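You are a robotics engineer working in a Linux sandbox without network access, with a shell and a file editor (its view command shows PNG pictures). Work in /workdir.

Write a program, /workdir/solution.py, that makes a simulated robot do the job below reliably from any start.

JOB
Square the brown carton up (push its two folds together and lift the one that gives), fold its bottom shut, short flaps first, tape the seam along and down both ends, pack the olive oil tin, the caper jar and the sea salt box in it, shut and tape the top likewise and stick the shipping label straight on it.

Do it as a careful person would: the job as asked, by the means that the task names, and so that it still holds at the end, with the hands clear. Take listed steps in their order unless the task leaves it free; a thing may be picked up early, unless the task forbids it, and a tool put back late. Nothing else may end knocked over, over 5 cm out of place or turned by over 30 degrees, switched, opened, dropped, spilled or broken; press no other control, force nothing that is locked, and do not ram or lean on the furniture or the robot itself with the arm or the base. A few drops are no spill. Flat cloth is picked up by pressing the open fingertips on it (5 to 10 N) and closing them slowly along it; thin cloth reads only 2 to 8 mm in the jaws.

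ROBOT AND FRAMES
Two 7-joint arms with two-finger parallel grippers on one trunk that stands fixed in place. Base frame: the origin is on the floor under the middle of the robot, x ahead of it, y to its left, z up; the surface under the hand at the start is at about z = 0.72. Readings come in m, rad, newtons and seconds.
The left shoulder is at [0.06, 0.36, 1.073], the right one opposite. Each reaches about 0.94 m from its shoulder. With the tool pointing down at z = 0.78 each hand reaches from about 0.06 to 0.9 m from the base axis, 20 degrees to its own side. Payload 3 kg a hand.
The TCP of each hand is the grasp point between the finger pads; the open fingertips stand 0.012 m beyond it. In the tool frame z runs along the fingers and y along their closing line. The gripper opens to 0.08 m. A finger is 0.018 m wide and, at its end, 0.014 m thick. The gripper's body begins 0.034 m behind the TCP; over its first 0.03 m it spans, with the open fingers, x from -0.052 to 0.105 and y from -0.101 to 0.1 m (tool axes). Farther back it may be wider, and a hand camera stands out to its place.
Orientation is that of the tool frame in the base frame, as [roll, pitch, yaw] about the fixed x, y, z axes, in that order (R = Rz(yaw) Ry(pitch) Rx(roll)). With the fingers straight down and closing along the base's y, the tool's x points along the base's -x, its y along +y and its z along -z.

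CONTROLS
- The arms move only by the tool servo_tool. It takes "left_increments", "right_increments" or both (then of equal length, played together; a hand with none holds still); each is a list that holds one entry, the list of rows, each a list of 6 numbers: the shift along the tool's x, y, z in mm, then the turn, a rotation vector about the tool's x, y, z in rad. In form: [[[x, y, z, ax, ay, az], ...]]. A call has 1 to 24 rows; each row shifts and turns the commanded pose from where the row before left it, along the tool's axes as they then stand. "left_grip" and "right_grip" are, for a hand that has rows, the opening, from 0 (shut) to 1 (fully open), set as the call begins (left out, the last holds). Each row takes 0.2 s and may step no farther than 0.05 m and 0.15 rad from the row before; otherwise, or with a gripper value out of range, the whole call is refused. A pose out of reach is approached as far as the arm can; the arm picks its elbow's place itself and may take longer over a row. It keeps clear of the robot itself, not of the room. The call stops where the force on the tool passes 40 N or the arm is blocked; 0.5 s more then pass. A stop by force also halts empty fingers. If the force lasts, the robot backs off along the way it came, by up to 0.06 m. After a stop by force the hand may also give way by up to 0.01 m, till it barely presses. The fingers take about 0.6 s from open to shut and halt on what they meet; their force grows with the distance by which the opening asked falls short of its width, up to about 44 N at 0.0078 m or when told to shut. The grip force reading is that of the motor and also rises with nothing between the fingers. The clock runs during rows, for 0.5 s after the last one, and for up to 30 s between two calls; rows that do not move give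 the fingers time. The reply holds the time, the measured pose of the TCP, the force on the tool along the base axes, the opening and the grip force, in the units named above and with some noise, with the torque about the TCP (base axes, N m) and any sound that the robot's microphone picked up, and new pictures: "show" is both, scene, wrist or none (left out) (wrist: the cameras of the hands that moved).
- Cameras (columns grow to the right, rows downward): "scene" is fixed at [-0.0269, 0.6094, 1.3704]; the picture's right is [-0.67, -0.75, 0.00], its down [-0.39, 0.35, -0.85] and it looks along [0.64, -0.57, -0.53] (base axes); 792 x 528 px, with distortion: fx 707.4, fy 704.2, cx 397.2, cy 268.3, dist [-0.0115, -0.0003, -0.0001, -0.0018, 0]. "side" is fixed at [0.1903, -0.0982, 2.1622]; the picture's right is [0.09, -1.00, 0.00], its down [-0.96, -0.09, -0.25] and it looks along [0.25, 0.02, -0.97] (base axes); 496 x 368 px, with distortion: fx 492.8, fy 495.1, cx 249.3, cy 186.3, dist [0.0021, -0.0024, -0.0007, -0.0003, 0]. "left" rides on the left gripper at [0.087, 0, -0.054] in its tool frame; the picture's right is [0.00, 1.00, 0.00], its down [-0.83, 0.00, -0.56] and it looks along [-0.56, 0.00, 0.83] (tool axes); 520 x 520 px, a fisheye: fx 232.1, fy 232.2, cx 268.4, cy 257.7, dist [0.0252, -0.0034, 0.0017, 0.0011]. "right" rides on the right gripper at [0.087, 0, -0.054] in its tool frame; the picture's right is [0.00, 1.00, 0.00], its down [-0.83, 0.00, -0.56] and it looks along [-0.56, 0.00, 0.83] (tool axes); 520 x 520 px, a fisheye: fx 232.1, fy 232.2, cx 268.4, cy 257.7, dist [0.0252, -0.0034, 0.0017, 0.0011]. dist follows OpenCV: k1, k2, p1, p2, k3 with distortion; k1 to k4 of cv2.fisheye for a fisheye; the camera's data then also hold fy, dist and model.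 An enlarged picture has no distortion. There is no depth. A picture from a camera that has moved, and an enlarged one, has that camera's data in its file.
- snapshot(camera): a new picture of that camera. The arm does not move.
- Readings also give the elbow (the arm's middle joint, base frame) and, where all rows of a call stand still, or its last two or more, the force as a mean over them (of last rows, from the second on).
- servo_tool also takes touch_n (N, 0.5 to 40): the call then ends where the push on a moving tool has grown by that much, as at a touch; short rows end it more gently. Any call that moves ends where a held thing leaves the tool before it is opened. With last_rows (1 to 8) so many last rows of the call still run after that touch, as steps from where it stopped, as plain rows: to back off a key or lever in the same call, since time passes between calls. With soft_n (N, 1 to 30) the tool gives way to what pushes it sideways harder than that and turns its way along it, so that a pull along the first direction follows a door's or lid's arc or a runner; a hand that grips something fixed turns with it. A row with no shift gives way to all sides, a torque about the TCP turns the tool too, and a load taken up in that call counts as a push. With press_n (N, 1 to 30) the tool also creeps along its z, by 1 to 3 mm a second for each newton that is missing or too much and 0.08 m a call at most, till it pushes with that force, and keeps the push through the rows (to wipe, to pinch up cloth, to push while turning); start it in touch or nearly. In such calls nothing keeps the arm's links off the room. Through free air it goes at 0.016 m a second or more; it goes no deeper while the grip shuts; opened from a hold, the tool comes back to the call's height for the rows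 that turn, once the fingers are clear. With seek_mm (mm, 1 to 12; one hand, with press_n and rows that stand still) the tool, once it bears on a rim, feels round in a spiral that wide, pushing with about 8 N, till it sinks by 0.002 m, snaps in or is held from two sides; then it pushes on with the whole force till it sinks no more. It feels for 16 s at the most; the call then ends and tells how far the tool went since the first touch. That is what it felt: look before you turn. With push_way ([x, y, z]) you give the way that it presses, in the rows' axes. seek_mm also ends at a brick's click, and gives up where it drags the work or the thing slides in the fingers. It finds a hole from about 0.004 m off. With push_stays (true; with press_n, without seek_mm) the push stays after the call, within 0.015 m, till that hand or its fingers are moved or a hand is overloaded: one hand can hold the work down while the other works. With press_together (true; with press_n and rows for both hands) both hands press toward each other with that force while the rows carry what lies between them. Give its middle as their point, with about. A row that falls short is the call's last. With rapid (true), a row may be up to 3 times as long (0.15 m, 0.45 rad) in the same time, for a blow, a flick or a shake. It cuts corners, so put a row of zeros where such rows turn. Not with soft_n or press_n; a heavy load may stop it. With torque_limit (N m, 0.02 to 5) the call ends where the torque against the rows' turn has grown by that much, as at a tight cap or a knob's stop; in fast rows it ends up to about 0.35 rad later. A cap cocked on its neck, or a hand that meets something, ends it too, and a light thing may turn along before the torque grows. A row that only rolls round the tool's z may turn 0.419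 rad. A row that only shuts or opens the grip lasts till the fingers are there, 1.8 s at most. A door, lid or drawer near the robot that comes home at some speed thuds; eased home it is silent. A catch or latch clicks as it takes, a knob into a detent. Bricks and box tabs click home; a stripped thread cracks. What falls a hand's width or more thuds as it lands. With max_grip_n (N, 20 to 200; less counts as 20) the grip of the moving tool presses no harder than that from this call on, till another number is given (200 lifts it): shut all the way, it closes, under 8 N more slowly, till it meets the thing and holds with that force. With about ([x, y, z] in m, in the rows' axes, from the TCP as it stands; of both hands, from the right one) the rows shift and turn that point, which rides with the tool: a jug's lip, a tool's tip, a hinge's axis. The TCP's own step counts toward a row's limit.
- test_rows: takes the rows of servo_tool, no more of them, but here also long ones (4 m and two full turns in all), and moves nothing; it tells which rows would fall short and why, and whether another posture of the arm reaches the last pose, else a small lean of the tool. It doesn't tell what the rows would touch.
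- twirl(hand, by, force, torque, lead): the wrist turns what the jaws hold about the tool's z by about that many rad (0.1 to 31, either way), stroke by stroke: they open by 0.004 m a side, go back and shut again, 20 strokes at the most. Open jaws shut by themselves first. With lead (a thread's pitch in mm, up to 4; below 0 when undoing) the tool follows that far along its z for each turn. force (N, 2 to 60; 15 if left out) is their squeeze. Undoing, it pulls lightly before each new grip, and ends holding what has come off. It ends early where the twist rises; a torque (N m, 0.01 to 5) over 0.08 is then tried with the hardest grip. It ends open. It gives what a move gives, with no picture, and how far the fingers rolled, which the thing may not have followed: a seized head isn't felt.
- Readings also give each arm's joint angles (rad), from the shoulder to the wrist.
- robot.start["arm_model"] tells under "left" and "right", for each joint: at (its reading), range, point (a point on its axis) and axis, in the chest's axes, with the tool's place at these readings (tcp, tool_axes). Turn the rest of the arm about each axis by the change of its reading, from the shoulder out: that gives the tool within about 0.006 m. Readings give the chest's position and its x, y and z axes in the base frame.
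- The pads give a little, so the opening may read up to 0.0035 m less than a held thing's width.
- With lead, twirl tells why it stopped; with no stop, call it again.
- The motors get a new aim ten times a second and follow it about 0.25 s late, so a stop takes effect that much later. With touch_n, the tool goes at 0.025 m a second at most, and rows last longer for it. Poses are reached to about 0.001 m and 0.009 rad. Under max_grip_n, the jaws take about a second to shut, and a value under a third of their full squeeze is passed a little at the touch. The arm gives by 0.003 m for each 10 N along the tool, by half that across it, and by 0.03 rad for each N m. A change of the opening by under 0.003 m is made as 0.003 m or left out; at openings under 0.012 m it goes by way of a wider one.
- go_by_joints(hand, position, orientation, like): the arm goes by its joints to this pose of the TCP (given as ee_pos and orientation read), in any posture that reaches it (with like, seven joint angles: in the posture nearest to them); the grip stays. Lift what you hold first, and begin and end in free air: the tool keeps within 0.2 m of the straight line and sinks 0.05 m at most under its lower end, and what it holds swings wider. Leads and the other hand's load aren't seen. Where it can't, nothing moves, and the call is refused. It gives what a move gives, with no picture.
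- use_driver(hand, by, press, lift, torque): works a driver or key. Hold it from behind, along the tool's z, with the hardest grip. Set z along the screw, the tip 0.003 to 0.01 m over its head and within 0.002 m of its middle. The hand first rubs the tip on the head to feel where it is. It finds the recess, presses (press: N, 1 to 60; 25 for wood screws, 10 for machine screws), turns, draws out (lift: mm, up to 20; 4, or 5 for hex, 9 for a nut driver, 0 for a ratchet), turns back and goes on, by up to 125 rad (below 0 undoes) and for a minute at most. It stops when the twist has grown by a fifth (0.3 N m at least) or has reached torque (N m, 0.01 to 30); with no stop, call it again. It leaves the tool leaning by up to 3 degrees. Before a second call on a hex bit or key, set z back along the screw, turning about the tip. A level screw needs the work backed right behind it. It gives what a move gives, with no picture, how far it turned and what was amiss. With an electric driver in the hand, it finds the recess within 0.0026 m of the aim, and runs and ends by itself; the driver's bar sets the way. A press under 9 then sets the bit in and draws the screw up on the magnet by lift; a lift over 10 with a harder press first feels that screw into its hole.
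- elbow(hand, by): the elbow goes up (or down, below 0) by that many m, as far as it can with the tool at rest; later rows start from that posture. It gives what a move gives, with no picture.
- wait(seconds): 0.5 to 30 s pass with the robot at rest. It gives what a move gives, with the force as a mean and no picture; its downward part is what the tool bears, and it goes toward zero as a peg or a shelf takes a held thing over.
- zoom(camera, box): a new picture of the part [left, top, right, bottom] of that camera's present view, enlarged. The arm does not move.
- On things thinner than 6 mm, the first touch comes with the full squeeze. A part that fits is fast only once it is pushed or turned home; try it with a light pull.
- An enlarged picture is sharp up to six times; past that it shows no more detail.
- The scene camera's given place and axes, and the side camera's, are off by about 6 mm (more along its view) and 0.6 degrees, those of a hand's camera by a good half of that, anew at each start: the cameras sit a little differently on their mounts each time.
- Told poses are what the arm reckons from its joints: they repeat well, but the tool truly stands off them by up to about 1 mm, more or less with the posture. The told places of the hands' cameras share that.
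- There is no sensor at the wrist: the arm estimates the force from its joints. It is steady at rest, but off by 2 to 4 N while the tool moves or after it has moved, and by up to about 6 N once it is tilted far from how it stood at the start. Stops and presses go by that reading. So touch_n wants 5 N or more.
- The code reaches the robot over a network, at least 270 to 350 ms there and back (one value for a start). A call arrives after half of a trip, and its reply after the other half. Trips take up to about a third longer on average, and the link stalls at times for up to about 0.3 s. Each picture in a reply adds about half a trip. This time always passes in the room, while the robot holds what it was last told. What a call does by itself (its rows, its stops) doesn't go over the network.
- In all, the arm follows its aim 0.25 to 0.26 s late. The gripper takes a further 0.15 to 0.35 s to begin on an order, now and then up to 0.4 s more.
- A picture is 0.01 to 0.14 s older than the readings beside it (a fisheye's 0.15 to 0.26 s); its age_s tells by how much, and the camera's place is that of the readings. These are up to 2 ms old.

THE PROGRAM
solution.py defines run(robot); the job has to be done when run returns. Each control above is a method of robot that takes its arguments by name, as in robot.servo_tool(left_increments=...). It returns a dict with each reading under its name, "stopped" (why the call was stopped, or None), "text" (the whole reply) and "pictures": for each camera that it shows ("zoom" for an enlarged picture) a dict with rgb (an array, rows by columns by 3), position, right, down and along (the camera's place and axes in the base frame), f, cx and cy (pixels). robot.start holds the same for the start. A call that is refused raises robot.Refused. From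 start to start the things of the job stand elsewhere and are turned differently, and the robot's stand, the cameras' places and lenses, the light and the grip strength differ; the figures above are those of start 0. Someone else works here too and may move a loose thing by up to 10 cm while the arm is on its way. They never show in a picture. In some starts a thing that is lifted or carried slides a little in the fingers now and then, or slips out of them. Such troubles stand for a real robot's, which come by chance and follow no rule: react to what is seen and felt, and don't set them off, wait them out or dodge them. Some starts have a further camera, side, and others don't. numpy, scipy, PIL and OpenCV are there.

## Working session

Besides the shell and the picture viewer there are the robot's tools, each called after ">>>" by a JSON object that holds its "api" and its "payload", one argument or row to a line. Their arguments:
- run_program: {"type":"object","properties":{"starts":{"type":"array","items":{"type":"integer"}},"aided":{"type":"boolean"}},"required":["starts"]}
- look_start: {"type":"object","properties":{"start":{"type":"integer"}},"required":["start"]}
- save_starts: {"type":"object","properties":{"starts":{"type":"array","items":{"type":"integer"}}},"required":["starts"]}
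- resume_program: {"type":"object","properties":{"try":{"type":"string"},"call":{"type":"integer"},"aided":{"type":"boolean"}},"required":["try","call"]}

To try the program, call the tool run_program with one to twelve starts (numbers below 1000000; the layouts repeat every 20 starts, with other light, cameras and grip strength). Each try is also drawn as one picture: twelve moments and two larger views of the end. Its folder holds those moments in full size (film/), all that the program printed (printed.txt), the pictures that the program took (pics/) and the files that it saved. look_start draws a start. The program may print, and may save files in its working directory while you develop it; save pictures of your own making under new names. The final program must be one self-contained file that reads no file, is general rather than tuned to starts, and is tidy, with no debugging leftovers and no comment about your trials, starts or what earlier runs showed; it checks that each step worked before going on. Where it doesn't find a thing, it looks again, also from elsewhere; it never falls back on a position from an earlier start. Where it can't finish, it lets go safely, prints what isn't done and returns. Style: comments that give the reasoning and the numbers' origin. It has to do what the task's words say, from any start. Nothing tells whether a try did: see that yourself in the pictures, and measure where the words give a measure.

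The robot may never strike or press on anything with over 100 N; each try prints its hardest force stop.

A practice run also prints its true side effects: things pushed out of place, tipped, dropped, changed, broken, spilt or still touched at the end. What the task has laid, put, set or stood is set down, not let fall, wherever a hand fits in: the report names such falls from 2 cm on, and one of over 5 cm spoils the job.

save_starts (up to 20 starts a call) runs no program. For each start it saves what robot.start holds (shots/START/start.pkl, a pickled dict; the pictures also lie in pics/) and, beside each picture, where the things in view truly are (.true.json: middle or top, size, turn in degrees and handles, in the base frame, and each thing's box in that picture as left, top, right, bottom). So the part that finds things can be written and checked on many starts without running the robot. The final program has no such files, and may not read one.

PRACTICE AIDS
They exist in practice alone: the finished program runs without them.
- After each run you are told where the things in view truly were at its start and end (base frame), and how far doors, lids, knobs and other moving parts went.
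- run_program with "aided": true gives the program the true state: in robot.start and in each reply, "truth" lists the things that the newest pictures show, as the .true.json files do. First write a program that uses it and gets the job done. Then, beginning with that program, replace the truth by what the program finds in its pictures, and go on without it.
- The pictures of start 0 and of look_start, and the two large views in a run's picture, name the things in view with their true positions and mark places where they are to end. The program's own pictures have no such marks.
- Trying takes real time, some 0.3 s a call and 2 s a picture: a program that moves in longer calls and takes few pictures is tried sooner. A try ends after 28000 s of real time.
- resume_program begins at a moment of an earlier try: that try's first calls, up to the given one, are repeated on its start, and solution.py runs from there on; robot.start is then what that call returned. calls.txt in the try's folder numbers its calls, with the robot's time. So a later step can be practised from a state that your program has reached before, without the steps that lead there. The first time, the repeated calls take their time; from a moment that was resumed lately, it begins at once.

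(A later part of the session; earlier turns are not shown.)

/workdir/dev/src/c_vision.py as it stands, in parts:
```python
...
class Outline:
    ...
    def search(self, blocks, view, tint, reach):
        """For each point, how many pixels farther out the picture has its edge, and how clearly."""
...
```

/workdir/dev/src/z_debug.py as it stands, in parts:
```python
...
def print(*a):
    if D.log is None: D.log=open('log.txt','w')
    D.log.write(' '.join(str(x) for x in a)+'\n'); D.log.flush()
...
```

>>> {"api": "run_program", "payload": {
  "starts": [0,1,2,3,4,5,6,7],
  "aided": true
}}

```text
start 0: the program ran to its end; ended at 1167 s after 493 calls; force stops 0; side effects: olive oil tin was let fall 2 cm into its place; caper jar was let fall 4 cm into its place; picture: runs/068_start0/film.png
truly, at the start (base frame, m): brown carton middle [0.5, -0.024, 0.722], turned -61.0 degrees; olive oil tin middle [0.42, 0.186, 0.74], turned -87.0 degrees; brown carton inside top [0.461, -0.046, 0.793], turned -61.0 degrees; caper jar middle [0.762, 0.175, 0.753], turned -163.0 degrees; sea salt box middle [0.631, 0.162, 0.74], turned 100.0 degrees; shipping label middle [0.782, 0.058, 0.795], turned -89.0 degrees; blue lid middle [0.598, 0.365, 0.732], turned -90.0 degrees; green lid middle [0.513, 0.365, 0.732], turned -90.0 degrees; salt pot middle [0.598, 0.44, 0.743], turned -90.0 degrees; oil cruet middle [0.683, 0.44, 0.767], turned -90.0 degrees; oregano pot middle [0.513, 0.44, 0.743], turned -90.0 degrees; yellow stopper middle [0.683, 0.365, 0.733], turned -90.0 degrees; red tape gun middle [0.555, -0.354, 0.749], turned 11.0 degrees; black lid middle [0.428, 0.365, 0.732], turned -90.0 degrees; pepper pot middle [0.428, 0.44, 0.743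], turned -90.0 degrees; brown carton back wall middle [0.568, -0.146, 0.731], turned to 178.0 degrees (shut 90.0, open 0.0)
truly, at the end (base frame, m): brown carton middle [0.416, -0.098, 0.772], turned 43.0 degrees; olive oil tin middle [0.48, -0.14, 0.747], turned -136.0 degrees; brown carton inside top [0.465, -0.151, 0.728], turned 43.0 degrees; caper jar middle [0.4, -0.196, 0.76], turned 170.0 degrees; sea salt box middle [0.471, -0.144, 0.787], turned 44.0 degrees; shipping label middle [0.441, -0.122, 0.825], turned -47.0 degrees; brown carton back top flap middle [0.49, -0.176, 0.823], turned to 90.3 degrees (shut 90.0, open 0.0); brown carton front top flap middle [0.44, -0.124, 0.823], turned to 90.3 degrees (shut 90.0, open 0.0); brown carton left top flap middle [0.413, -0.198, 0.819], turned to 89.9 degrees (shut 90.0, open 0.0); brown carton right top flap middle [0.518, -0.102, 0.819], turned to 89.9 degrees (shut 90.0, open 0.0); brown carton back wall middle [0.515, -0.202, 0.772], turned to 90.7 degrees (shut 90.0, open 0.0); brown carton left wall middle [0.387, -0.223, 0.772], turned to 89.3 degrees (shut 90.0, open 0.0); brown carton right wall middle [0.544, -0.077, 0.772], turned to 89.3 degrees (shut 90.0, open 0.0); red tape gun middle [0.557, -0.35, 0.749], turned 11.0 degrees; brown carton back bottom flap middle [0.49, -0.176, 0.722], turned to 90.0 degrees (shut 90.0, open 0.0); brown carton front bottom flap middle [0.44, -0.124, 0.722], turned to 90.0 degrees (shut 90.0, open 0.0)
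truly, parts that move: brown carton back wall turns from 90 (shut) to 0 (open) degrees: 178 at the start, 81.1 to 178 on the way, 90.7 at the end; brown carton left wall turns from 90 (shut) to 0 (open) degrees: 2 at the start, 2 to 98.9 on the way, 89.3 at the end; brown carton left bottom flap turns from 90 (shut) to 0 (open) degrees: 0 at the start, 0 to 145.9 on the way, 89.7 at the end; brown carton left top flap turns from 90 (shut) to 0 (open) degrees: 0 at the start, -1.3 to 108.5 on the way, 89.9 at the end; brown carton front bottom flap turns from 90 (shut) to 0 (open) degrees: 0 at the start, 0 to 90.3 on the way, 90 at the end; brown carton front top flap turns from 90 (shut) to 0 (open) degrees: 0 at the start, -144.9 to 90.3 on the way, 90.3 at the end; brown carton back bottom flap turns from 90 (shut) to 0 (open) degrees: 0 at the start, -1.4 to 90.3 on the way, 90 at the end; brown carton back top flap turns from 90 (shut) to 0 (open) degrees: 0 at the start, -137.9 to 90.3 on the way, 90.3 at the end

start 1: the program ran to its end; ended at 658 s after 282 calls; force stops 0; side effects: none; picture: runs/068_start1/film.png
truly, at the start (base frame, m): brown carton middle [0.524, -0.131, 0.722], turned -102.0 degrees; olive oil tin middle [0.454, 0.08, 0.74], turned -110.0 degrees; brown carton inside top [0.481, -0.121, 0.793], turned -102.0 degrees; caper jar middle [0.764, 0.087, 0.753], turned 89.0 degrees; sea salt box middle [0.608, 0.108, 0.74], turned -26.0 degrees; shipping label middle [0.711, -0.043, 0.795], turned -76.0 degrees; green lid middle [0.513, 0.265, 0.732], turned -90.0 degrees; blue lid middle [0.598, 0.265, 0.732], turned -90.0 degrees; black lid middle [0.428, 0.265, 0.732], turned -90.0 degrees; brown carton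 back wall middle [0.495, -0.267, 0.731], turned to 178.0 degrees (shut 90.0, open 0.0); brown carton right wall middle [0.488, -0.302, 0.724], turned to 2.0 degrees (shut 90.0, open 0.0); brown carton back top flap middle [0.58, -0.285, 0.731], turned to 0.0 degrees (shut 90.0, open 0.0); oregano pot middle [0.513, 0.34, 0.743], turned -90.0 degrees; yellow stopper middle [0.683, 0.265, 0.733], turned -90.0 degrees; brown carton right top flap middle [0.569, -0.319, 0.724], turned to -0.0 degrees (shut 90.0, open 0.0); brown carton back bottom flap middle [0.411, -0.25, 0.731], turned to 0.0 degrees (shut 90.0, open 0.0)
truly, at the end (base frame, m): brown carton middle [0.387, -0.122, 0.841], turned -142.0 degrees; olive oil tin middle [0.371, 0.14, 0.74], turned -135.0 degrees; brown carton inside top [0.431, -0.178, 0.886], turned -142.0 degrees; caper jar middle [0.764, 0.087, 0.753], turned 89.0 degrees; sea salt box middle [0.608, 0.108, 0.74], turned -26.0 degrees; shipping label middle [0.711, -0.043, 0.795], turned -76.0 degrees; brown carton front bottom flap middle [0.405, -0.144, 0.914], turned to 53.1 degrees (shut 90.0, open 0.0); brown carton back bottom flap middle [0.452, -0.217, 0.913], turned to 53.2 degrees (shut 90.0, open 0.0); brown carton right bottom flap middle [0.373, -0.225, 0.889], turned to 89.3 degrees (shut 90.0, open 0.0); brown carton left bottom flap middle [0.484, -0.136, 0.889], turned to 88.7 degrees (shut 90.0, open 0.0); brown carton right wall middle [0.344, -0.246, 0.841], turned to 87.2 degrees (shut 90.0, open 0.0); brown carton back wall middle [0.47, -0.239, 0.841], turned to 92.8 degrees (shut 90.0, open 0.0); brown carton left wall middle [0.513, -0.115, 0.841], turned to 87.2 degrees (shut 90.0, open 0.0); brown carton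 right top flap middle [0.344, -0.246, 0.759], turned to 0.0 degrees (shut 90.0, open 0.0); red tape gun middle [0.514, -0.51, 0.749], turned 21.0 degrees; brown carton front top flap middle [0.388, -0.122, 0.755], turned to 1.5 degrees (shut 90.0, open 0.0)
truly, parts that move: brown carton back wall turns from 90 (shut) to 0 (open) degrees: 178 at the start, 80.8 to 178 on the way, 92.8 at the end; brown carton right wall turns from 90 (shut) to 0 (open) degrees: 2 at the start, 2 to 99.2 on the way, 87.2 at the end; brown carton back top flap turns from 90 (shut) to 0 (open) degrees: 0 at the start, -1.9 to 1.2 on the way, 0.3 at the end; brown carton right top flap turns from 90 (shut) to 0 (open) degrees: -0 at the start, -0 to -0 on the way, 0 at the end; brown carton back bottom flap turns from 90 (shut) to 0 (open) degrees: 0 at the start, -1.3 to 90.3 on the way, 53.2 at the end; brown carton left bottom flap turns from 90 (shut) to 0 (open) degrees: 0 at the start, 0 to 138 on the way, 88.7 at the end; brown carton front bottom flap turns from 90 (shut) to 0 (open) degrees: 0 at the start, -0.3 to 90.3 on the way, 53.1 at the end; brown carton left wall turns from 90 (shut) to 0 (open) degrees: 2 at the start, 2 to 99.2 on the way, 87.2 at the end

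start 2: the program ran to its end; ended at 992 s after 408 calls; force stops 0; side effects: none; picture: runs/068_start2/film.png
truly, at the start (base frame, m): brown carton middle [0.532, -0.028, 0.722], turned -72.0 degrees; olive oil tin middle [0.485, 0.247, 0.74], turned 9.0 degrees; brown carton inside top [0.49, -0.042, 0.793], turned -72.0 degrees; caper jar middle [0.587, 0.157, 0.753], turned -26.0 degrees; sea salt box middle [0.831, 0.198, 0.74], turned 160.0 degrees; shipping label middle [0.747, 0.074, 0.795], turned -87.0 degrees; brown carton back wall middle [0.575, -0.161, 0.731], turned to 178.0 degrees (shut 90.0, open 0.0); brown carton back top flap middle [0.657, -0.135, 0.731], turned to 0.0 degrees (shut 90.0, open 0.0); brown carton right wall middle [0.586, -0.195, 0.724], turned to 2.0 degrees (shut 90.0, open 0.0); brown carton right top flap middle [0.664, -0.17, 0.724], turned to -0.0 degrees (shut 90.0, open 0.0); brown carton back bottom flap middle [0.493, -0.188, 0.731], turned to 0.0 degrees (shut 90.0, open 0.0); brown carton right bottom flap middle [0.507, -0.22, 0.724], turned to -0.0 degrees (shut 90.0, open 0.0); brown carton front top flap middle [0.614, -0.002, 0.722], turned to 0.0 degrees (shut 90.0, open 0.0); brown carton left wall middle [0.521, 0.005, 0.728], turned to 2.0 degrees (shut 90.0, open 0.0); brown carton left top flap middle [0.6, 0.031, 0.728], turned to 0.0 degrees (shut 90.0, open 0.0); brown carton front bottom flap middle [0.45, -0.054, 0.722], turned to 0.0 degrees (shut 90.0, open 0.0)
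truly, at the end (base frame, m): brown carton middle [0.458, -0.157, 0.772], turned 36.0 degrees; olive oil tin middle [0.517, -0.2, 0.747], turned 36.0 degrees; caper jar middle [0.442, -0.256, 0.76], turned -66.0 degrees; sea salt box middle [0.506, -0.208, 0.787], turned -143.0 degrees; shipping label middle [0.483, -0.185, 0.825], turned -54.0 degrees; brown carton back top flap middle [0.523, -0.243, 0.823], turned to 90.2 degrees (shut 90.0, open 0.0); brown carton front top flap middle [0.479, -0.186, 0.823], turned to 90.3 degrees (shut 90.0, open 0.0); brown carton right top flap middle [0.559, -0.173, 0.819], turned to 89.9 degrees (shut 90.0, open 0.0); brown carton left top flap middle [0.443, -0.256, 0.819], turned to 89.9 degrees (shut 90.0, open 0.0); brown carton back wall middle [0.544, -0.272, 0.772], turned to 91.0 degrees (shut 90.0, open 0.0); red tape gun middle [0.638, -0.369, 0.749], turned 11.0 degrees; brown carton right wall middle [0.587, -0.152, 0.772], turned to 89.0 degrees (shut 90.0, open 0.0); brown carton left wall middle [0.414, -0.277, 0.772], turned to 89.0 degrees (shut 90.0, open 0.0); brown carton back bottom flap middle [0.523, -0.243, 0.722], turned to 90.0 degrees (shut 90.0, open 0.0); brown carton front bottom flap middle [0.479, -0.186, 0.722], turned to 90.0 degrees (shut 90.0, open 0.0); brown carton left bottom flap middle [0.443, -0.256, 0.725], turned to 89.7 degrees (shut 90.0, open 0.0)
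truly, parts that move: brown carton back wall turns from 90 (shut) to 0 (open) degrees: 178 at the start, 81.3 to 178 on the way, 91 at the end; brown carton back top flap turns from 90 (shut) to 0 (open) degrees: 0 at the start, -139.2 to 90.3 on the way, 90.2 at the end; brown carton right wall turns from 90 (shut) to 0 (open) degrees: 2 at the start, 2 to 98.7 on the way, 89 at the end; brown carton right top flap turns from 90 (shut) to 0 (open) degrees: -0 at the start, -3.9 to 97 on the way, 89.9 at the end; brown carton back bottom flap turns from 90 (shut) to 0 (open) degrees: 0 at the start, -1.4 to 90.3 on the way, 90 at the end; brown carton right bottom flap turns from 90 (shut) to 0 (open) degrees: -0 at the start, -0 to 145.7 on the way, 89.7 at the end; brown carton front top flap turns from 90 (shut) to 0 (open) degrees: 0 at the start, -142.3 to 90.3 on the way, 90.3 at the end; brown carton left wall turns from 90 (shut) to 0 (open) degrees: 2 at the start, 2 to 98.7 on the way, 89 at the end

start 3: the program ran to its end; ended at 166 s after 100 calls; force stops 0; side effects: none; picture: runs/068_start3/film.png
truly, at the start (base frame, m): brown carton middle [0.481, -0.206, 0.722], turned -63.0 degrees; olive oil tin middle [0.469, 0.108, 0.74], turned 25.0 degrees; brown carton inside top [0.442, -0.226, 0.793], turned -63.0 degrees; caper jar middle [0.479, -0.016, 0.753], turned 133.0 degrees; sea salt box middle [0.794, 0.011, 0.74], turned -42.0 degrees; shipping label middle [0.729, -0.117, 0.795], turned -98.0 degrees; brown carton back bottom flap middle [0.468, -0.37, 0.731], turned to 0.0 degrees (shut 90.0, open 0.0); brown carton back wall middle [0.545, -0.33, 0.731], turned to 178.0 degrees (shut 90.0, open 0.0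); brown carton front bottom flap middle [0.405, -0.245, 0.722], turned to 0.0 degrees (shut 90.0, open 0.0); brown carton left bottom flap middle [0.392, -0.212, 0.728], turned to 0.0 degrees (shut 90.0, open 0.0); brown carton left wall middle [0.465, -0.174, 0.728], turned to 2.0 degrees (shut 90.0, open 0.0); brown carton back top flap middle [0.622, -0.291, 0.731], turned to 0.0 degrees (shut 90.0, open 0.0); yellow stopper middle [0.683, 0.215, 0.733], turned -90.0 degrees; oil cruet middle [0.683, 0.29, 0.767], turned -90.0 degrees; brown carton front top flap middle [0.558, -0.166, 0.722], turned to 0.0 degrees (shut 90.0, open 0.0); blue lid middle [0.598, 0.215, 0.732], turned -90.0 degrees
truly, at the end (base frame, m): brown carton middle [0.481, -0.206, 0.722], turned -63.0 degrees; olive oil tin middle [0.469, 0.108, 0.74], turned 25.0 degrees; brown carton inside top [0.442, -0.226, 0.793], turned -63.0 degrees; caper jar middle [0.454, -0.007, 0.746], turned 75.0 degrees; sea salt box middle [0.794, 0.011, 0.74], turned -42.0 degrees; shipping label middle [0.729, -0.117, 0.795], turned -98.0 degrees; green lid middle [0.513, 0.215, 0.732], turned -90.0 degrees; black lid middle [0.428, 0.215, 0.732], turned -90.0 degrees; blue lid middle [0.598, 0.215, 0.732], turned -90.0 degrees; oregano pot middle [0.513, 0.29, 0.743], turned -90.0 degrees; red tape gun middle [0.603, -0.51, 0.749], turned 12.0 degrees; pepper pot middle [0.428, 0.29, 0.743], turned -90.0 degrees; salt pot middle [0.598, 0.29, 0.743], turned -90.0 degrees; yellow stopper middle [0.683, 0.215, 0.733], turned -90.0 degrees; brown carton left top flap middle [0.539, -0.137, 0.728], turned to 0.0 degrees (shut 90.0, open 0.0); oil cruet middle [0.683, 0.29, 0.767], turned -90.0 degrees
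truly, parts that move: brown carton back bottom flap turns from 90 (shut) to 0 (open) degrees: 0 at the start, 0 to 0 on the way, 0 at the end; brown carton back wall turns from 90 (shut) to 0 (open) degrees: 178 at the start, 178 to 178 on the way, 178 at the end; brown carton front bottom flap turns from 90 (shut) to 0 (open) degrees: 0 at the start, 0 to 0 on the way, 0 at the end; brown carton left bottom flap turns from 90 (shut) to 0 (open) degrees: 0 at the start, 0 to 0 on the way, 0 at the end; brown carton left wall turns from 90 (shut) to 0 (open) degrees: 2 at the start, 2 to 2 on the way, 2 at the end; brown carton back top flap turns from 90 (shut) to 0 (open) degrees: 0 at the start, 0 to 0 on the way, 0 at the end; brown carton front top flap turns from 90 (shut) to 0 (open) degrees: 0 at the start, 0 to 0 on the way, 0 at the end; brown carton left top flap turns from 90 (shut) to 0 (open) degrees: 0 at the start, 0 to 0 on the way, 0 at the end

start 4: the program ran to its end; ended at 667 s after 285 calls; force stops 0; side effects: none; picture: runs/068_start4/film.png
truly, at the start (base frame, m): brown carton middle [0.552, -0.034, 0.722], turned -95.0 degrees; olive oil tin middle [0.421, 0.143, 0.74], turned -178.0 degrees; brown carton inside top [0.508, -0.03, 0.793], turned -95.0 degrees; caper jar middle [0.358, 0.236, 0.753], turned 135.0 degrees; sea salt box middle [0.583, 0.157, 0.74], turned -43.0 degrees; shipping label middle [0.704, 0.076, 0.795], turned -69.0 degrees; green lid middle [0.463, 0.365, 0.732], turned -90.0 degrees; blue lid middle [0.548, 0.365, 0.732], turned -90.0 degrees; black lid middle [0.378, 0.365, 0.732], turned -90.0 degrees; yellow stopper middle [0.633, 0.365, 0.733], turned -90.0 degrees; oregano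 pot middle [0.463, 0.44, 0.743], turned -90.0 degrees; salt pot middle [0.548, 0.44, 0.743], turned -90.0 degrees; brown carton back top flap middle [0.626, -0.181, 0.731], turned to 0.0 degrees (shut 90.0, open 0.0); oil cruet middle [0.633, 0.44, 0.767], turned -90.0 degrees; brown carton back wall middle [0.54, -0.173, 0.731], turned to 178.0 degrees (shut 90.0, open 0.0); pepper pot middle [0.378, 0.44, 0.743], turned -90.0 degrees
truly, at the end (base frame, m): brown carton middle [0.395, -0.124, 0.841], turned -149.0 degrees; olive oil tin middle [0.421, 0.143, 0.74], turned -178.0 degrees; brown carton inside top [0.433, -0.186, 0.886], turned -149.0 degrees; caper jar middle [0.358, 0.236, 0.753], turned 135.0 degrees; sea salt box middle [0.583, 0.157, 0.74], turned -43.0 degrees; shipping label middle [0.704, 0.076, 0.795], turned -69.0 degrees; brown carton front bottom flap middle [0.41, -0.149, 0.914], turned to 53.1 degrees (shut 90.0, open 0.0); brown carton back bottom flap middle [0.45, -0.226, 0.913], turned to 53.2 degrees (shut 90.0, open 0.0); brown carton right bottom flap middle [0.37, -0.226, 0.889], turned to 89.0 degrees (shut 90.0, open 0.0); brown carton left bottom flap middle [0.49, -0.149, 0.889], turned to 88.7 degrees (shut 90.0, open 0.0); brown carton right wall middle [0.339, -0.243, 0.841], turned to 87.2 degrees (shut 90.0, open 0.0); brown carton back wall middle [0.465, -0.25, 0.841], turned to 92.8 degrees (shut 90.0, open 0.0); brown carton left wall middle [0.521, -0.132, 0.841], turned to 87.2 degrees (shut 90.0, open 0.0); brown carton right top flap middle [0.339, -0.243, 0.759], turned to -0.0 degrees (shut 90.0, open 0.0); red tape gun middle [0.605, -0.36, 0.749], turned 8.0 degrees; brown carton front top flap middle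 [0.396, -0.125, 0.755], turned to 1.4 degrees (shut 90.0, open 0.0)
truly, parts that move: brown carton back top flap turns from 90 (shut) to 0 (open) degrees: 0 at the start, -2.3 to 1.4 on the way, 0.4 at the end; brown carton back wall turns from 90 (shut) to 0 (open) degrees: 178 at the start, 80.1 to 178 on the way, 92.8 at the end; brown carton left bottom flap turns from 90 (shut) to 0 (open) degrees: 0 at the start, 0 to 145.2 on the way, 88.7 at the end; brown carton front bottom flap turns from 90 (shut) to 0 (open) degrees: 0 at the start, -0.2 to 90.3 on the way, 53.1 at the end; brown carton left wall turns from 90 (shut) to 0 (open) degrees: 2 at the start, 2 to 99.9 on the way, 87.2 at the end; brown carton back bottom flap turns from 90 (shut) to 0 (open) degrees: 0 at the start, -1.3 to 90.3 on the way, 53.2 at the end; brown carton left top flap turns from 90 (shut) to 0 (open) degrees: 0 at the start, 0 to 0.1 on the way, 0.1 at the end; brown carton front top flap turns from 90 (shut) to 0 (open) degrees: 0 at the start, 0 to 4.9 on the way, 1.4 at the end

start 5: the program ran to its end; ended at 458 s after 209 calls; force stops 0; side effects: none; picture: runs/068_start5/film.png
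truly, at the start (base frame, m): brown carton middle [0.518, -0.125, 0.722], turned -90.0 degrees; olive oil tin middle [0.422, 0.16, 0.74], turned -38.0 degrees; brown carton inside top [0.473, -0.125, 0.793], turned -90.0 degrees; caper jar middle [0.596, 0.136, 0.753], turned -19.0 degrees; sea salt box middle [0.755, 0.088, 0.74], turned -99.0 degrees; shipping label middle [0.743, -0.045, 0.795], turned -90.0 degrees; brown carton back top flap middle [0.604, -0.265, 0.731], turned to 0.0 degrees (shut 90.0, open 0.0); brown carton back wall middle [0.518, -0.265, 0.731], turned to 178.0 degrees (shut 90.0, open 0.0); brown carton front top flap middle [0.604, -0.125, 0.722], turned to 0.0 degrees (shut 90.0, open 0.0); green lid middle [0.513, 0.265, 0.732], turned -90.0 degrees; brown carton right top flap middle [0.6, -0.3, 0.724], turned to -0.0 degrees (shut 90.0, open 0.0); brown carton left top flap middle [0.6, -0.09, 0.728], turned to 0.0 degrees (shut 90.0, open 0.0); blue lid middle [0.598, 0.265, 0.732], turned -90.0 degrees; brown carton right wall middle [0.518, -0.3, 0.724], turned to 2.0 degrees (shut 90.0, open 0.0); brown carton left wall middle [0.518, -0.09, 0.728], turned to 2.0 degrees (shut 90.0, open 0.0); black lid middle [0.428, 0.265, 0.732], turned -90.0 degrees
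truly, at the end (base frame, m): brown carton middle [0.496, -0.114, 0.829], turned -100.0 degrees; olive oil tin middle [0.422, 0.16, 0.74], turned -38.0 degrees; brown carton inside top [0.527, -0.193, 0.827], turned -100.0 degrees; caper jar middle [0.596, 0.136, 0.753], turned -19.0 degrees; sea salt box middle [0.755, 0.088, 0.74], turned -99.0 degrees; shipping label middle [0.743, -0.045, 0.795], turned -90.0 degrees; brown carton right wall middle [0.483, -0.188, 0.935], turned to 88.6 degrees (shut 90.0, open 0.0); brown carton right top flap middle [0.402, -0.173, 0.935], turned to -0.0 degrees (shut 90.0, open 0.0); brown carton right bottom flap middle [0.529, -0.196, 0.9], turned to 89.9 degrees (shut 90.0, open 0.0); brown carton front top flap middle [0.411, -0.099, 0.829], turned to 0.5 degrees (shut 90.0, open 0.0); brown carton front bottom flap middle [0.539, -0.159, 0.828], turned to 90.2 degrees (shut 90.0, open 0.0); brown carton back bottom flap middle [0.526, -0.23, 0.829], turned to 90.2 degrees (shut 90.0, open 0.0); brown carton back wall middle [0.47, -0.256, 0.828], turned to 91.4 degrees (shut 90.0, open 0.0); brown carton back top flap middle [0.385, -0.24, 0.828], turned to 1.1 degrees (shut 90.0, open 0.0); brown carton left bottom flap middle [0.53, -0.191, 0.757], turned to 89.9 degrees (shut 90.0, open 0.0); brown carton left wall middle [0.484, -0.183, 0.722], turned to 88.6 degrees (shut 90.0, open 0.0)
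truly, parts that move: brown carton back top flap turns from 90 (shut) to 0 (open) degrees: 0 at the start, -2.1 to 1.2 on the way, 1.1 at the end; brown carton back wall turns from 90 (shut) to 0 (open) degrees: 178 at the start, 80.8 to 178 on the way, 91.4 at the end; brown carton front top flap turns from 90 (shut) to 0 (open) degrees: 0 at the start, 0 to 5.4 on the way, 0.5 at the end; brown carton right top flap turns from 90 (shut) to 0 (open) degrees: -0 at the start, -0 to -0 on the way, -0 at the end; brown carton left top flap turns from 90 (shut) to 0 (open) degrees: 0 at the start, 0 to 0 on the way, 0 at the end; brown carton right wall turns from 90 (shut) to 0 (open) degrees: 2 at the start, 2 to 99.2 on the way, 88.6 at the end; brown carton left wall turns from 90 (shut) to 0 (open) degrees: 2 at the start, 2 to 99.2 on the way, 88.6 at the end; brown carton left bottom flap turns from 90 (shut) to 0 (open) degrees: 0 at the start, 0 to 135.5 on the way, 89.9 at the end

start 6: the program ran to its end; ended at 511 s after 227 calls; force stops 0; side effects: none; picture: runs/068_start6/film.png
truly, at the start (base frame, m): brown carton middle [0.476, -0.036, 0.722], turned -91.0 degrees; olive oil tin middle [0.474, 0.214, 0.74], turned -140.0 degrees; brown carton inside top [0.431, -0.035, 0.793], turned -91.0 degrees; caper jar middle [0.593, 0.118, 0.753], turned 103.0 degrees; sea salt box middle [0.72, 0.187, 0.74], turned 168.0 degrees; shipping label middle [0.716, -0.039, 0.795], turned -111.0 degrees; brown carton back top flap middle [0.561, -0.177, 0.731], turned to 0.0 degrees (shut 90.0, open 0.0); brown carton right top flap middle [0.556, -0.212, 0.724], turned to -0.0 degrees (shut 90.0, open 0.0); red tape gun middle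 [0.54, -0.366, 0.749], turned 9.0 degrees; green lid middle [0.513, 0.365, 0.732], turned -90.0 degrees; brown carton back wall middle [0.474, -0.176, 0.731], turned to 178.0 degrees (shut 90.0, open 0.0); blue lid middle [0.598, 0.365, 0.732], turned -90.0 degrees; label feeder middle [0.74, -0.048, 0.757], turned -111.0 degrees; black lid middle [0.428, 0.365, 0.732], turned -90.0 degrees; oregano pot middle [0.513, 0.44, 0.743], turned -90.0 degrees; brown carton right wall middle [0.474, -0.211, 0.724], turned to 2.0 degrees (shut 90.0, open 0.0)
truly, at the end (base frame, m): brown carton middle [0.402, -0.123, 0.841], turned -139.0 degrees; olive oil tin middle [0.474, 0.214, 0.74], turned -140.0 degrees; brown carton inside top [0.449, -0.177, 0.886], turned -139.0 degrees; caper jar middle [0.605, 0.2, 0.753], turned 103.0 degrees; sea salt box middle [0.72, 0.187, 0.74], turned 168.0 degrees; shipping label middle [0.716, -0.039, 0.795], turned -111.0 degrees; brown carton front bottom flap middle [0.42, -0.144, 0.914], turned to 53.0 degrees (shut 90.0, open 0.0); brown carton back bottom flap middle [0.473, -0.214, 0.914], turned to 53.1 degrees (shut 90.0, open 0.0); brown carton right bottom flap middle [0.394, -0.227, 0.889], turned to 88.9 degrees (shut 90.0, open 0.0); brown carton left bottom flap middle [0.499, -0.131, 0.889], turned to 88.7 degrees (shut 90.0, open 0.0); brown carton right wall middle [0.366, -0.249, 0.841], turned to 87.2 degrees (shut 90.0, open 0.0); brown carton back wall middle [0.491, -0.235, 0.841], turned to 92.8 degrees (shut 90.0, open 0.0); brown carton left wall middle [0.527, -0.109, 0.841], turned to 87.2 degrees (shut 90.0, open 0.0); brown carton right top flap middle [0.366, -0.249, 0.759], turned to -0.0 degrees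 (shut 90.0, open 0.0); brown carton front top flap middle [0.403, -0.124, 0.755], turned to 2.0 degrees (shut 90.0, open 0.0); red tape gun middle [0.54, -0.366, 0.749], turned 9.0 degrees
truly, parts that move: brown carton back top flap turns from 90 (shut) to 0 (open) degrees: 0 at the start, -3.5 to 1.3 on the way, -0.4 at the end; brown carton right top flap turns from 90 (shut) to 0 (open) degrees: -0 at the start, -0 to -0 on the way, -0 at the end; brown carton back wall turns from 90 (shut) to 0 (open) degrees: 178 at the start, 81 to 178 on the way, 92.8 at the end; brown carton right wall turns from 90 (shut) to 0 (open) degrees: 2 at the start, 2 to 99.1 on the way, 87.2 at the end; brown carton left bottom flap turns from 90 (shut) to 0 (open) degrees: 0 at the start, 0 to 141.4 on the way, 88.7 at the end; brown carton front bottom flap turns from 90 (shut) to 0 (open) degrees: 0 at the start, 0 to 90.3 on the way, 53 at the end; brown carton left wall turns from 90 (shut) to 0 (open) degrees: 2 at the start, 2 to 99.1 on the way, 87.2 at the end; brown carton left top flap turns from 90 (shut) to 0 (open) degrees: 0 at the start, 0 to 0.2 on the way, 0.2 at the end

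start 7: the program ran to its end; ended at 521 s after 232 calls; force stops 0; side effects: none; picture: runs/068_start7/film.png
truly, at the start (base frame, m): brown carton middle [0.423, -0.159, 0.722], turned -95.0 degrees; olive oil tin middle [0.4, 0.052, 0.74], turned -157.0 degrees; brown carton inside top [0.378, -0.156, 0.793], turned -95.0 degrees; caper jar middle [0.593, -0.019, 0.753], turned -117.0 degrees; sea salt box middle [0.637, 0.078, 0.74], turned -107.0 degrees; shipping label middle [0.715, -0.052, 0.795], turned -113.0 degrees; red tape gun middle [0.491, -0.521, 0.749], turned 9.0 degrees; brown carton right top flap middle [0.491, -0.34, 0.724], turned to -0.0 degrees (shut 90.0, open 0.0); brown carton back top flap middle [0.498, -0.306, 0.731], turned to 0.0 degrees (shut 90.0, open 0.0); brown carton right wall middle [0.409, -0.334, 0.724], turned to 2.0 degrees (shut 90.0, open 0.0); brown carton back wall middle [0.412, -0.299, 0.731], turned to 178.0 degrees (shut 90.0, open 0.0); blue lid middle [0.548, 0.215, 0.732], turned -90.0 degrees; oil cruet middle [0.633, 0.29, 0.767], turned -90.0 degrees; salt pot middle [0.548, 0.29, 0.743], turned -90.0 degrees; green lid middle [0.463, 0.215, 0.732], turned -90.0 degrees; yellow stopper middle [0.633, 0.215, 0.733], turned -90.0 degrees
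truly, at the end (base frame, m): brown carton middle [0.465, -0.231, 0.772], turned 31.0 degrees; olive oil tin middle [0.526, -0.276, 0.747], turned -150.0 degrees; brown carton inside top [0.502, -0.292, 0.728], turned 31.0 degrees; caper jar middle [0.593, -0.019, 0.753], turned -117.0 degrees; sea salt box middle [0.637, 0.078, 0.74], turned -107.0 degrees; shipping label middle [0.715, -0.052, 0.795], turned -113.0 degrees; brown carton left top flap middle [0.413, -0.347, 0.855], turned to 0.0 degrees (shut 90.0, open 0.0); brown carton right top flap middle [0.595, -0.236, 0.855], turned to -0.3 degrees (shut 90.0, open 0.0); brown carton front top flap middle [0.447, -0.201, 0.83], turned to -78.2 degrees (shut 90.0, open 0.0); brown carton back top flap middle [0.56, -0.381, 0.834], turned to -72.9 degrees (shut 90.0, open 0.0); brown carton back wall middle [0.543, -0.352, 0.772], turned to 91.7 degrees (shut 90.0, open 0.0); brown carton left wall middle [0.413, -0.347, 0.772], turned to 88.3 degrees (shut 90.0, open 0.0); brown carton right wall middle [0.595, -0.236, 0.772], turned to 88.3 degrees (shut 90.0, open 0.0); brown carton front bottom flap middle [0.483, -0.261, 0.722], turned to 90.2 degrees (shut 90.0, open 0.0); brown carton left bottom flap middle [0.443, -0.327, 0.726], turned to 89.8 degrees (shut 90.0, open 0.0); brown carton back bottom flap middle [0.524, -0.321, 0.722], turned to 90.1 degrees (shut 90.0, open 0.0)
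truly, parts that move: brown carton right top flap turns from 90 (shut) to 0 (open) degrees: -0 at the start, -3.8 to 1.4 on the way, -0.3 at the end; brown carton back top flap turns from 90 (shut) to 0 (open) degrees: 0 at the start, -136.9 to 1.5 on the way, -72.9 at the end; brown carton right wall turns from 90 (shut) to 0 (open) degrees: 2 at the start, 2 to 98.7 on the way, 88.3 at the end; brown carton back wall turns from 90 (shut) to 0 (open) degrees: 178 at the start, 81.3 to 178 on the way, 91.7 at the end; brown carton left bottom flap turns from 90 (shut) to 0 (open) degrees: 0 at the start, 0 to 139.8 on the way, 89.8 at the end; brown carton front bottom flap turns from 90 (shut) to 0 (open) degrees: 0 at the start, -0.2 to 90.4 on the way, 90.2 at the end; brown carton left wall turns from 90 (shut) to 0 (open) degrees: 2 at the start, 2 to 98.7 on the way, 88.3 at the end; brown carton back bottom flap turns from 90 (shut) to 0 (open) degrees: 0 at the start, -1.3 to 90.4 on the way, 90.1 at the end
```

```bash
cd /workdir; cat > dev/G <<'E'
#!/usr/bin/env python3
"""G run [starts..] [-s stage] : condensed logs (only troubles and unusual lines)"""
import sys,glob,re
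a=sys.argv[1:]; run=a[0]; ks=a[1:]
for d in sorted(glob.glob(f'/workdir/runs/{int(run):03d}_*'),key=lambda d:int(d.split('start')[1])):
    if ks and d.split('start')[1] not in ks: continue
    print('==',d[14:]); stage=''; seen=set()
    for l in open(d+'/log.txt'):
        l=l.rstrip()
        if l.startswith('['): stage=l.split(']')[0]+'] '+l.split()[-2]; continue
        if re.match(r'\s+(#\d+ see|hover|find_|plan_|cal |refit)',l):
            m=re.search(r'hover.* a([\d.]+)',l)
            if not (m and float(m.group(1))<0.45) and 'None' not in l: continue
        if re.search(r'heard: (rip|snap|,| )*$',l) or 'test_' in l: continue
        key=re.sub(r'[-\d.#]+','',l)
        if key in seen and 'tape (' not in l and 'moved' not in l: continue
        seen.add(key)
        if stage: print(stage); stage=''
        print(l[:200])
E
chmod +x dev/G; dev/G 68
```

```text
== 068_start0
[1] #8
  #28 moved olive oil tin (420,186,740)->(481,252,740) yaw-156.0 tilt0
  #56 FORCE left (-12,23,10)
[5] #110
  #134 servo right hand out of reach, approached as far as the arm can: row 1 (row 1: the arm would meet the other arm; short by 0.006 m and 0.0 rad)
shutting and taping the bottom: a pose was out of reach
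  TROUBLE1 #134 shut_and_tape:1942 take_gun:1868 move:332
  #139 servo left hand out of reach, approached as far as the arm can: row 1 (row 1: the arm would meet the other arm; short by 0.021 m and 0.0 rad)
  TROUBLE3 #180 find_carton:1442 views_round:1391 rise:358 move:332
  tape (1.000,0.068,0.066) v250l
[9] #306
  #326 moved olive oil tin (481,252,740)->(478,-132,747) yaw-138.0 tilt0
[10] #327
  #340 servo stopped in row 7 (left hand): the force on the tool changed by as much as was asked; the commanded pose now lies on the row's line, as far along as the tool got
  #346 moved caper jar (762,175,753)->(398,-187,760) yaw172.0 tilt0
[11] #347
  #366 moved sea salt box (631,162,740)->(470,-135,787) yaw43.0 tilt0
[14] #398
  #420 moved olive oil tin (478,-132,747)->(480,-140,747) yaw-136.0 tilt0
  #420 moved caper jar (398,-187,760)->(400,-195,760) yaw170.0 tilt0
  #420 moved sea salt box (469,-135,787)->(471,-143,787) yaw44.0 tilt0
  tape (1.000,0.072,0.072) v459l
[15] #460
  label ('(1.4,39.4,3.7)', 0.12044918568014396)
DONE t1165
== 068_start1
[1] #8
  #28 moved olive oil tin (454,80,740)->(371,140,740) yaw-135.0 tilt0
  #44 FORCE right (-5,-27,1)
[5] #98
shutting and taping the bottom: the tape did not come off the roll
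  TROUBLE1 #131 shut_and_tape:1943 roll_tape:1915
  #186 servo stopped in row 12 (right hand): the force on the tool changed by as much as was asked; the commanded pose now lies on the row's line, as far along as the tool got
  #272 servo stopped in row 4 (right hand): the held thing left the tool; the commanded pose is now the measured one
shutting and taping the bottom: stopped in row 4 (right hand): the held thing left the tool; the commanded pose is now the measured one
  TROUBLE4 #272 shut_and_tape:1942 take_gun:1873 move:332
FAILED #279 Trouble('shutting and taping the bottom failed 4 times')
run:2121 do:1354
== 068_start2
[1] #8
  #38 FORCE left (-3,30,6)
[5] #92
  #115 servo the right forearm leant on something, up to 5 N
  tape (1.000,0.066,0.068) v149l
[7] #174
  #188 servo stopped in row 13 (left hand): the force on the tool changed by as much as was asked; the commanded pose now lies on the row's line, as far along as the tool got
  #196 moved sea salt box (831,198,740)->(791,243,740) yaw-114.0 tilt0
[9] #222
  #242 moved olive oil tin (485,247,740)->(519,-193,747) yaw35.0 tilt0
[10] #243
  #262 moved caper jar (587,157,753)->(443,-249,760) yaw-65.0 tilt0
[11] #263
  #282 moved sea salt box (791,243,740)->(507,-202,787) yaw-144.0 tilt0
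[14] #314
  #336 moved olive oil tin (519,-193,747)->(517,-199,747) yaw36.0 tilt0
  #336 moved caper jar (443,-248,760)->(442,-255,760) yaw-66.0 tilt0
  #336 moved sea salt box (507,-201,787)->(506,-207,787) yaw-143.0 tilt0
  tape (1.000,0.072,0.072) v375l
[15] #376
  label ('(2.9,36.1,3.7)', -0.08032561923127446)
DONE t991
== 068_start3
[1] #8
  #17 FORCE left (-1,4,29)
squaring the carton: the caper jar is not between the fingers
  TROUBLE1 #20 square:1614 slide_flat:1594 cleared:1506 <genexpr>:1506 set_aside:1561 take:1532 check_held:1538
  #28 moved caper jar (479,-16,753)->(454,-7,746) yaw75.0 tilt90
  find_good jar None
squaring the carton: the caper jar is nowhere to be seen
  TROUBLE2 #45 square:1614 slide_flat:1594 cleared:1506 <genexpr>:1506 set_aside:1557 see_good:1513 seek:1410
FAILED #97 Trouble('squaring the carton failed 4 times')
run:2121 do:1354
== 068_start4
[1] #8
  #38 FORCE left (12,27,0)
  #38 FORCE right (-12,-28,-0)
[2] #49
  hover (3.1,0.7) -0.1 a0.29
[5] #92
shutting and taping the bottom: the tape did not come off the roll
  TROUBLE1 #125 shut_and_tape:1943 roll_tape:1915
  #131 servo stopped in row 12 (right hand): the force on the tool changed by as much as was asked; the commanded pose now lies on the row's line, as far along as the tool got
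FAILED #282 Trouble('shutting and taping the bottom failed 4 times')
run:2121 do:1354
== 068_start5
[1] #8
  #26 FORCE right (-5,-28,4)
[5] #80
  tape (1.000,0.066,0.068) v138l
[7] #163
  hover (-10.9,8.1) -1.0 a0.34
standing it on its bottom: the carton has been moved
  TROUBLE1 #168 stand_up:1730 tip_over:1662 hover:1460
standing it on its bottom: the carton is nowhere to be seen
  TROUBLE2 #181 find_carton:1450
FAILED #206 Trouble('standing it on its bottom failed 4 times')
run:2121 do:1354
== 068_start6
[1] #8
  #29 moved caper jar (593,118,753)->(605,200,753) yaw103.0 tilt0
  #57 FORCE left (6,27,2)
  #57 FORCE right (-5,-29,3)
[5] #111
  #134 servo right hand out of reach, approached as far as the arm can: row 3 (row 3: the arm would meet the other arm; short by 0.014 m and 0.0 rad)
shutting and taping the bottom: a pose was out of reach
  TROUBLE1 #134 shut_and_tape:1942 take_gun:1867 move:332
  #139 servo left hand out of reach, approached as far as the arm can: row 1 (row 1: the arm would meet the other arm; short by 0.024 m and 0.0 rad)
  TROUBLE4 #218 find_carton:1442 views_round:1391 rise:358 move:332
FAILED #224 Trouble('shutting and taping the bottom failed 4 times')
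run:2121 do:1354
== 068_start7
[5] #81
  tape (1.000,0.068,0.066) v138l
[9] #194
  #210 servo left hand out of reach, approached as far as the arm can: row 5 (row 5: the arm is stretched; short by 0.022 m and 0.0 rad)
packing the olive oil tin: a pose was out of reach
  TROUBLE1 #210 <lambda>:2001 pack:1582 put:1552 rise:358 move:332
  TROUBLE2 #215 find_carton:1442 views_round:1391 rise:358 move:332
FAILED #229 Trouble('packing the olive oil tin failed 4 times')
run:2121 do:1354
```

```bash
cd /workdir; q(){ awk -v a=$2 -v b=$3 '$1>=a&&$1<=b' runs/068_start$1/q.txt | cut -c1-200; }; q 0 124 141; echo; q 6 128 135; echo; q 2 110 118; echo; q 1 112 133
```

```text
124 296 servo L(445,-210,1051) F(-2,-1,1) o80.0 q(1.2,0.3,-0.1,1.9,-0.9,0.7,-1.6) R(591,-324,1085) F(-2,1,-1) o80.0 q(0.1,0.2,-0.3,1.7,0.5,1.7,-2.5)
125 298 servo L(445,-211,971) F(-3,-0,2) o80.0 q(1.2,0.4,-0.1,1.9,-1.1,0.6,-1.4) R(591,-324,1085) F(-2,1,-1) o80.0 q(0.1,0.2,-0.3,1.7,0.5,1.7,-2.5)
126 302 servo L(445,-211,909) F(-2,-1,13) o79.6 q(1.2,0.5,-0.2,1.9,-1.2,0.5,-1.3) R(591,-324,1085) F(-2,1,-1) o80.0 q(0.1,0.2,-0.3,1.7,0.5,1.7,-2.5)
127 304 go_by L(445,-211,909) F(-2,-1,13) o79.6 q(1.2,0.5,-0.2,1.9,-1.2,0.5,-1.3) R(554,-286,1127) F(-2,1,-1) o80.0 q(0.3,-0.1,-0.2,2.0,0.2,1.4,-2.2)
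129 308 go_by L(445,-211,909) F(-2,-1,14) o79.8 q(1.2,0.5,-0.2,1.9,-1.2,0.5,-1.3) R(491,-370,960) F(-1,-1,-0) o80.0 q(-0.0,-0.2,0.0,2.6,0.0,0.7,-0.0)
131 311 servo L(445,-212,909) F(-2,-0,12) o79.8 q(1.2,0.5,-0.2,1.9,-1.2,0.5,-1.3) R(512,-379,851) F(-2,0,-1) o50.0 q(-0.0,0.2,-0.0,2.6,0.0,0.4,-0.2)
133 314 servo L(445,-212,909) F(-1,-0,13) o79.8 q(1.2,0.5,-0.2,1.9,-1.2,0.5,-1.3) R(513,-378,801) F(-1,1,-1) o50.0 q(0.2,0.3,-0.2,2.5,0.2,0.3,-0.4)
134 315 servo L(445,-212,909) F(-1,0,13) o79.8 q(1.2,0.5,-0.2,1.9,-1.2,0.5,-1.3) R(514,-378,795) F(-1,0,-1) o50.0 q(0.2,0.3,-0.2,2.5,0.2,0.3,-0.4)
138 318 servo L(412,-205,940) F(-2,1,2) o80.0 q(1.2,0.4,-0.1,2.0,-1.1,0.6,-1.3) R(514,-378,795) F(-1,0,-1) o50.0 q(0.2,0.3,-0.2,2.5,0.2,0.3,-0.4)
139 319 servo L(412,-204,958) F(-2,0,0) o80.0 q(1.2,0.4,-0.1,2.0,-1.1,0.6,-1.3) R(514,-378,795) F(-2,1,-1) o50.0 q(0.2,0.3,-0.2,2.5,0.2,0.3,-0.4)
140 321 servo L(412,-205,958) F(-2,1,0) o80.0 q(1.2,0.4,-0.1,2.0,-1.1,0.6,-1.3) R(513,-378,844) F(-1,-2,-0) o50.0 q(0.3,0.2,-0.3,2.6,0.1,0.4,-0.3)
141 323 servo L(412,-205,958) F(-3,0,0) o80.0 q(1.2,0.4,-0.1,2.0,-1.1,0.6,-1.3) R(513,-378,1100) F(-1,1,-2) o50.0 q(0.3,-0.3,-0.3,2.3,-0.1,1.1,-0.2)

128 320 go_by L(441,-226,908) F(2,2,12) o79.6 q(1.2,0.5,-0.2,1.9,-1.1,0.5,-1.3) R(549,-299,1128) F(1,-2,2) o80.0 q(0.1,-0.1,-0.0,2.0,0.3,1.4,-2.2)
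130 325 go_by L(441,-226,908) F(2,3,12) o79.6 q(1.2,0.5,-0.2,1.9,-1.1,0.5,-1.3) R(477,-380,960) F(2,-2,1) o80.0 q(-0.2,-0.2,0.1,2.6,0.0,0.7,-0.0)
132 327 servo L(440,-226,908) F(1,3,12) o79.6 q(1.2,0.5,-0.2,1.9,-1.1,0.5,-1.3) R(498,-390,852) F(0,-2,4) o49.9 q(-0.1,0.1,0.1,2.6,0.0,0.4,-0.2)
134 330 servo L(440,-225,908) F(0,5,13) o80.0 q(1.2,0.5,-0.2,1.9,-1.1,0.5,-1.3) R(499,-390,816) F(4,-5,6) o49.9 q(0.3,0.2,-0.3,2.6,0.3,0.3,-0.4)

111 252 go_by L(456,-252,909) F(-0,2,13) o79.7 q(1.2,0.6,-0.2,1.8,-1.1,0.5,-1.4) R(573,-385,960) F(1,3,3) o80.0 q(0.0,0.1,-0.1,2.3,0.0,0.8,-0.0)
113 254 servo L(456,-252,908) F(-0,3,12) o79.7 q(1.2,0.6,-0.2,1.8,-1.1,0.5,-1.4) R(594,-396,851) F(-2,2,2) o49.9 q(-0.0,0.3,-0.0,2.3,0.0,0.5,-0.3)
115 257 servo L(456,-252,908) F(0,1,12) o79.7 q(1.2,0.6,-0.2,1.8,-1.1,0.5,-1.4) R(594,-396,801) F(-1,1,-0) o49.9 q(-0.3,0.5,0.2,2.3,-0.3,0.4,-0.1)
116 259 servo L(456,-252,908) F(-0,2,12) o79.7 q(1.2,0.6,-0.2,1.8,-1.1,0.5,-1.4) R(594,-396,751) F(-0,1,2) o49.9 q(-0.3,0.6,0.2,2.2,-0.3,0.4,-0.0)
117 261 servo L(456,-252,908) F(-0,2,12) o79.7 q(1.2,0.6,-0.2,1.8,-1.1,0.5,-1.4) R(593,-396,752) F(-1,-1,0) o22.0 q(-0.3,0.6,0.2,2.2,-0.3,0.4,-0.1)
118 262 servo L(456,-252,908) F(0,2,12) o79.7 q(1.2,0.6,-0.2,1.8,-1.1,0.5,-1.4) R(594,-397,791) F(-1,2,-5) o22.0 q(-0.3,0.5,0.2,2.2,-0.3,0.4,-0.1)

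112 267 servo L(440,-224,1050) F(1,-1,-0) o79.9 q(1.0,0.3,0.0,1.8,-0.9,0.7,-1.6) R(587,-336,1085) F(0,0,1) o79.9 q(-0.0,0.2,-0.1,1.7,0.5,1.7,-2.5)
113 268 servo L(440,-225,970) F(-0,2,-1) o79.9 q(1.0,0.4,0.0,1.9,-1.1,0.6,-1.4) R(587,-336,1085) F(0,1,1) o79.9 q(-0.0,0.2,-0.1,1.7,0.5,1.7,-2.5)
114 272 servo L(441,-225,909) F(1,1,14) o79.4 q(1.1,0.5,-0.0,1.8,-1.2,0.6,-1.3) R(587,-336,1085) F(0,1,0) o79.9 q(-0.0,0.2,-0.1,1.7,0.5,1.7,-2.5)
115 274 go_by L(440,-225,908) F(2,-1,15) o79.4 q(1.1,0.5,-0.0,1.9,-1.2,0.6,-1.3) R(549,-299,1127) F(-1,0,1) o79.9 q(0.1,-0.1,-0.0,2.0,0.3,1.4,-2.2)
117 279 go_by L(441,-225,908) F(1,0,16) o79.7 q(1.1,0.5,-0.0,1.9,-1.2,0.6,-1.3) R(471,-464,960) F(-0,-1,1) o79.9 q(-0.3,-0.2,0.1,2.6,0.0,0.7,-0.0)
119 282 servo L(441,-225,908) F(2,-1,15) o79.7 q(1.1,0.5,-0.0,1.9,-1.2,0.6,-1.3) R(489,-486,851) F(0,-0,-1) o49.9 q(-0.3,0.1,0.0,2.6,-0.0,0.4,-0.5)
121 284 servo L(441,-225,908) F(2,1,16) o79.7 q(1.1,0.5,-0.0,1.9,-1.2,0.6,-1.3) R(489,-485,801) F(1,0,-0) o49.9 q(-0.3,0.3,0.0,2.6,-0.1,0.3,-0.4)
122 285 servo L(441,-225,908) F(1,0,15) o79.7 q(1.1,0.5,-0.0,1.9,-1.2,0.6,-1.3) R(489,-485,751) F(0,-1,-0) o49.9 q(-0.3,0.4,0.0,2.5,-0.1,0.2,-0.4)
123 287 servo L(441,-225,908) F(1,-1,15) o79.7 q(1.1,0.5,-0.0,1.9,-1.2,0.6,-1.3) R(488,-485,751) F(2,-1,2) o22.1 q(-0.3,0.4,0.0,2.5,-0.1,0.2,-0.4)
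124 289 servo L(441,-225,908) F(2,-1,14) o79.7 q(1.1,0.5,-0.0,1.9,-1.2,0.6,-1.3) R(489,-486,791) F(1,-1,-4) o22.1 q(-0.3,0.3,0.0,2.5,-0.1,0.3,-0.4)
125 292 servo L(441,-225,908) F(2,-0,14) o79.7 q(1.1,0.5,-0.0,1.9,-1.2,0.6,-1.3) R(491,-485,1111) F(0,-0,-4) o22.1 q(-0.3,-0.3,0.1,2.3,0.0,1.2,-0.5)
126 298 servo L(441,-225,908) F(2,-1,14) o79.7 q(1.1,0.5,-0.1,1.9,-1.2,0.6,-1.3) R(637,-149,1167) F(-1,1,-2) o22.1 q(-0.2,0.7,0.2,1.3,1.2,2.1,1.3)
127 300 servo L(441,-226,908) F(3,0,14) o79.7 q(1.1,0.5,-0.1,1.9,-1.2,0.6,-1.3) R(669,-47,1068) F(-2,1,-2) o22.1 q(0.0,0.9,0.3,1.1,1.2,1.9,1.5)
128 302 servo L(441,-225,908) F(3,0,14) o79.7 q(1.1,0.5,-0.1,1.9,-1.2,0.6,-1.3) R(664,-50,1008) F(-2,2,-2) o22.1 q(0.0,1.0,0.2,1.1,1.1,1.9,1.4)
129 304 servo L(440,-226,909) F(1,0,14) o79.7 q(1.1,0.5,-0.1,1.9,-1.2,0.6,-1.3) R(649,-63,1009) F(1,6,-2) o22.3 q(-0.0,0.9,0.2,1.3,1.1,1.9,1.4)
130 310 servo L(440,-226,909) F(1,-0,14) o79.9 q(1.1,0.5,-0.1,1.9,-1.2,0.6,-1.3) R(610,-93,1084) F(-2,1,-3) o22.1 q(-0.1,0.7,0.3,1.5,1.1,1.9,1.2)
131 315 servo L(440,-226,909) F(1,-1,14) o79.9 q(1.1,0.5,-0.1,1.9,-1.2,0.6,-1.3) R(553,-138,1085) F(-2,1,1) o22.1 q(-0.2,0.5,0.2,1.8,1.1,2.0,0.9)
```

```bash
cd /workdir; sed -i "s#if a\[0\].startswith('@'): .*#if a[0].startswith('@'): r,_,k=a[0][1:].partition('_'); d=[x for x in ds if int(os.path.basename(x).split('_')[0])==int(r) and (not k or x.endswith('start'+k))][0]; a=a[1:]#" dev/M; dev/M @68_1 3 520 y1_scene y1_left y1_right; cp /tmp/a.jpg /tmp/b.jpg;  dev/M @68_0 3 520 y1_scene y1_left y1_right; python3 -c "
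import cv2,numpy as np;cv2.imwrite('/tmp/a.jpg',np.vstack([cv2.imread('/tmp/b.jpg'),cv2.imread('/tmp/a.jpg')]))"
```

```text
(no output)
```

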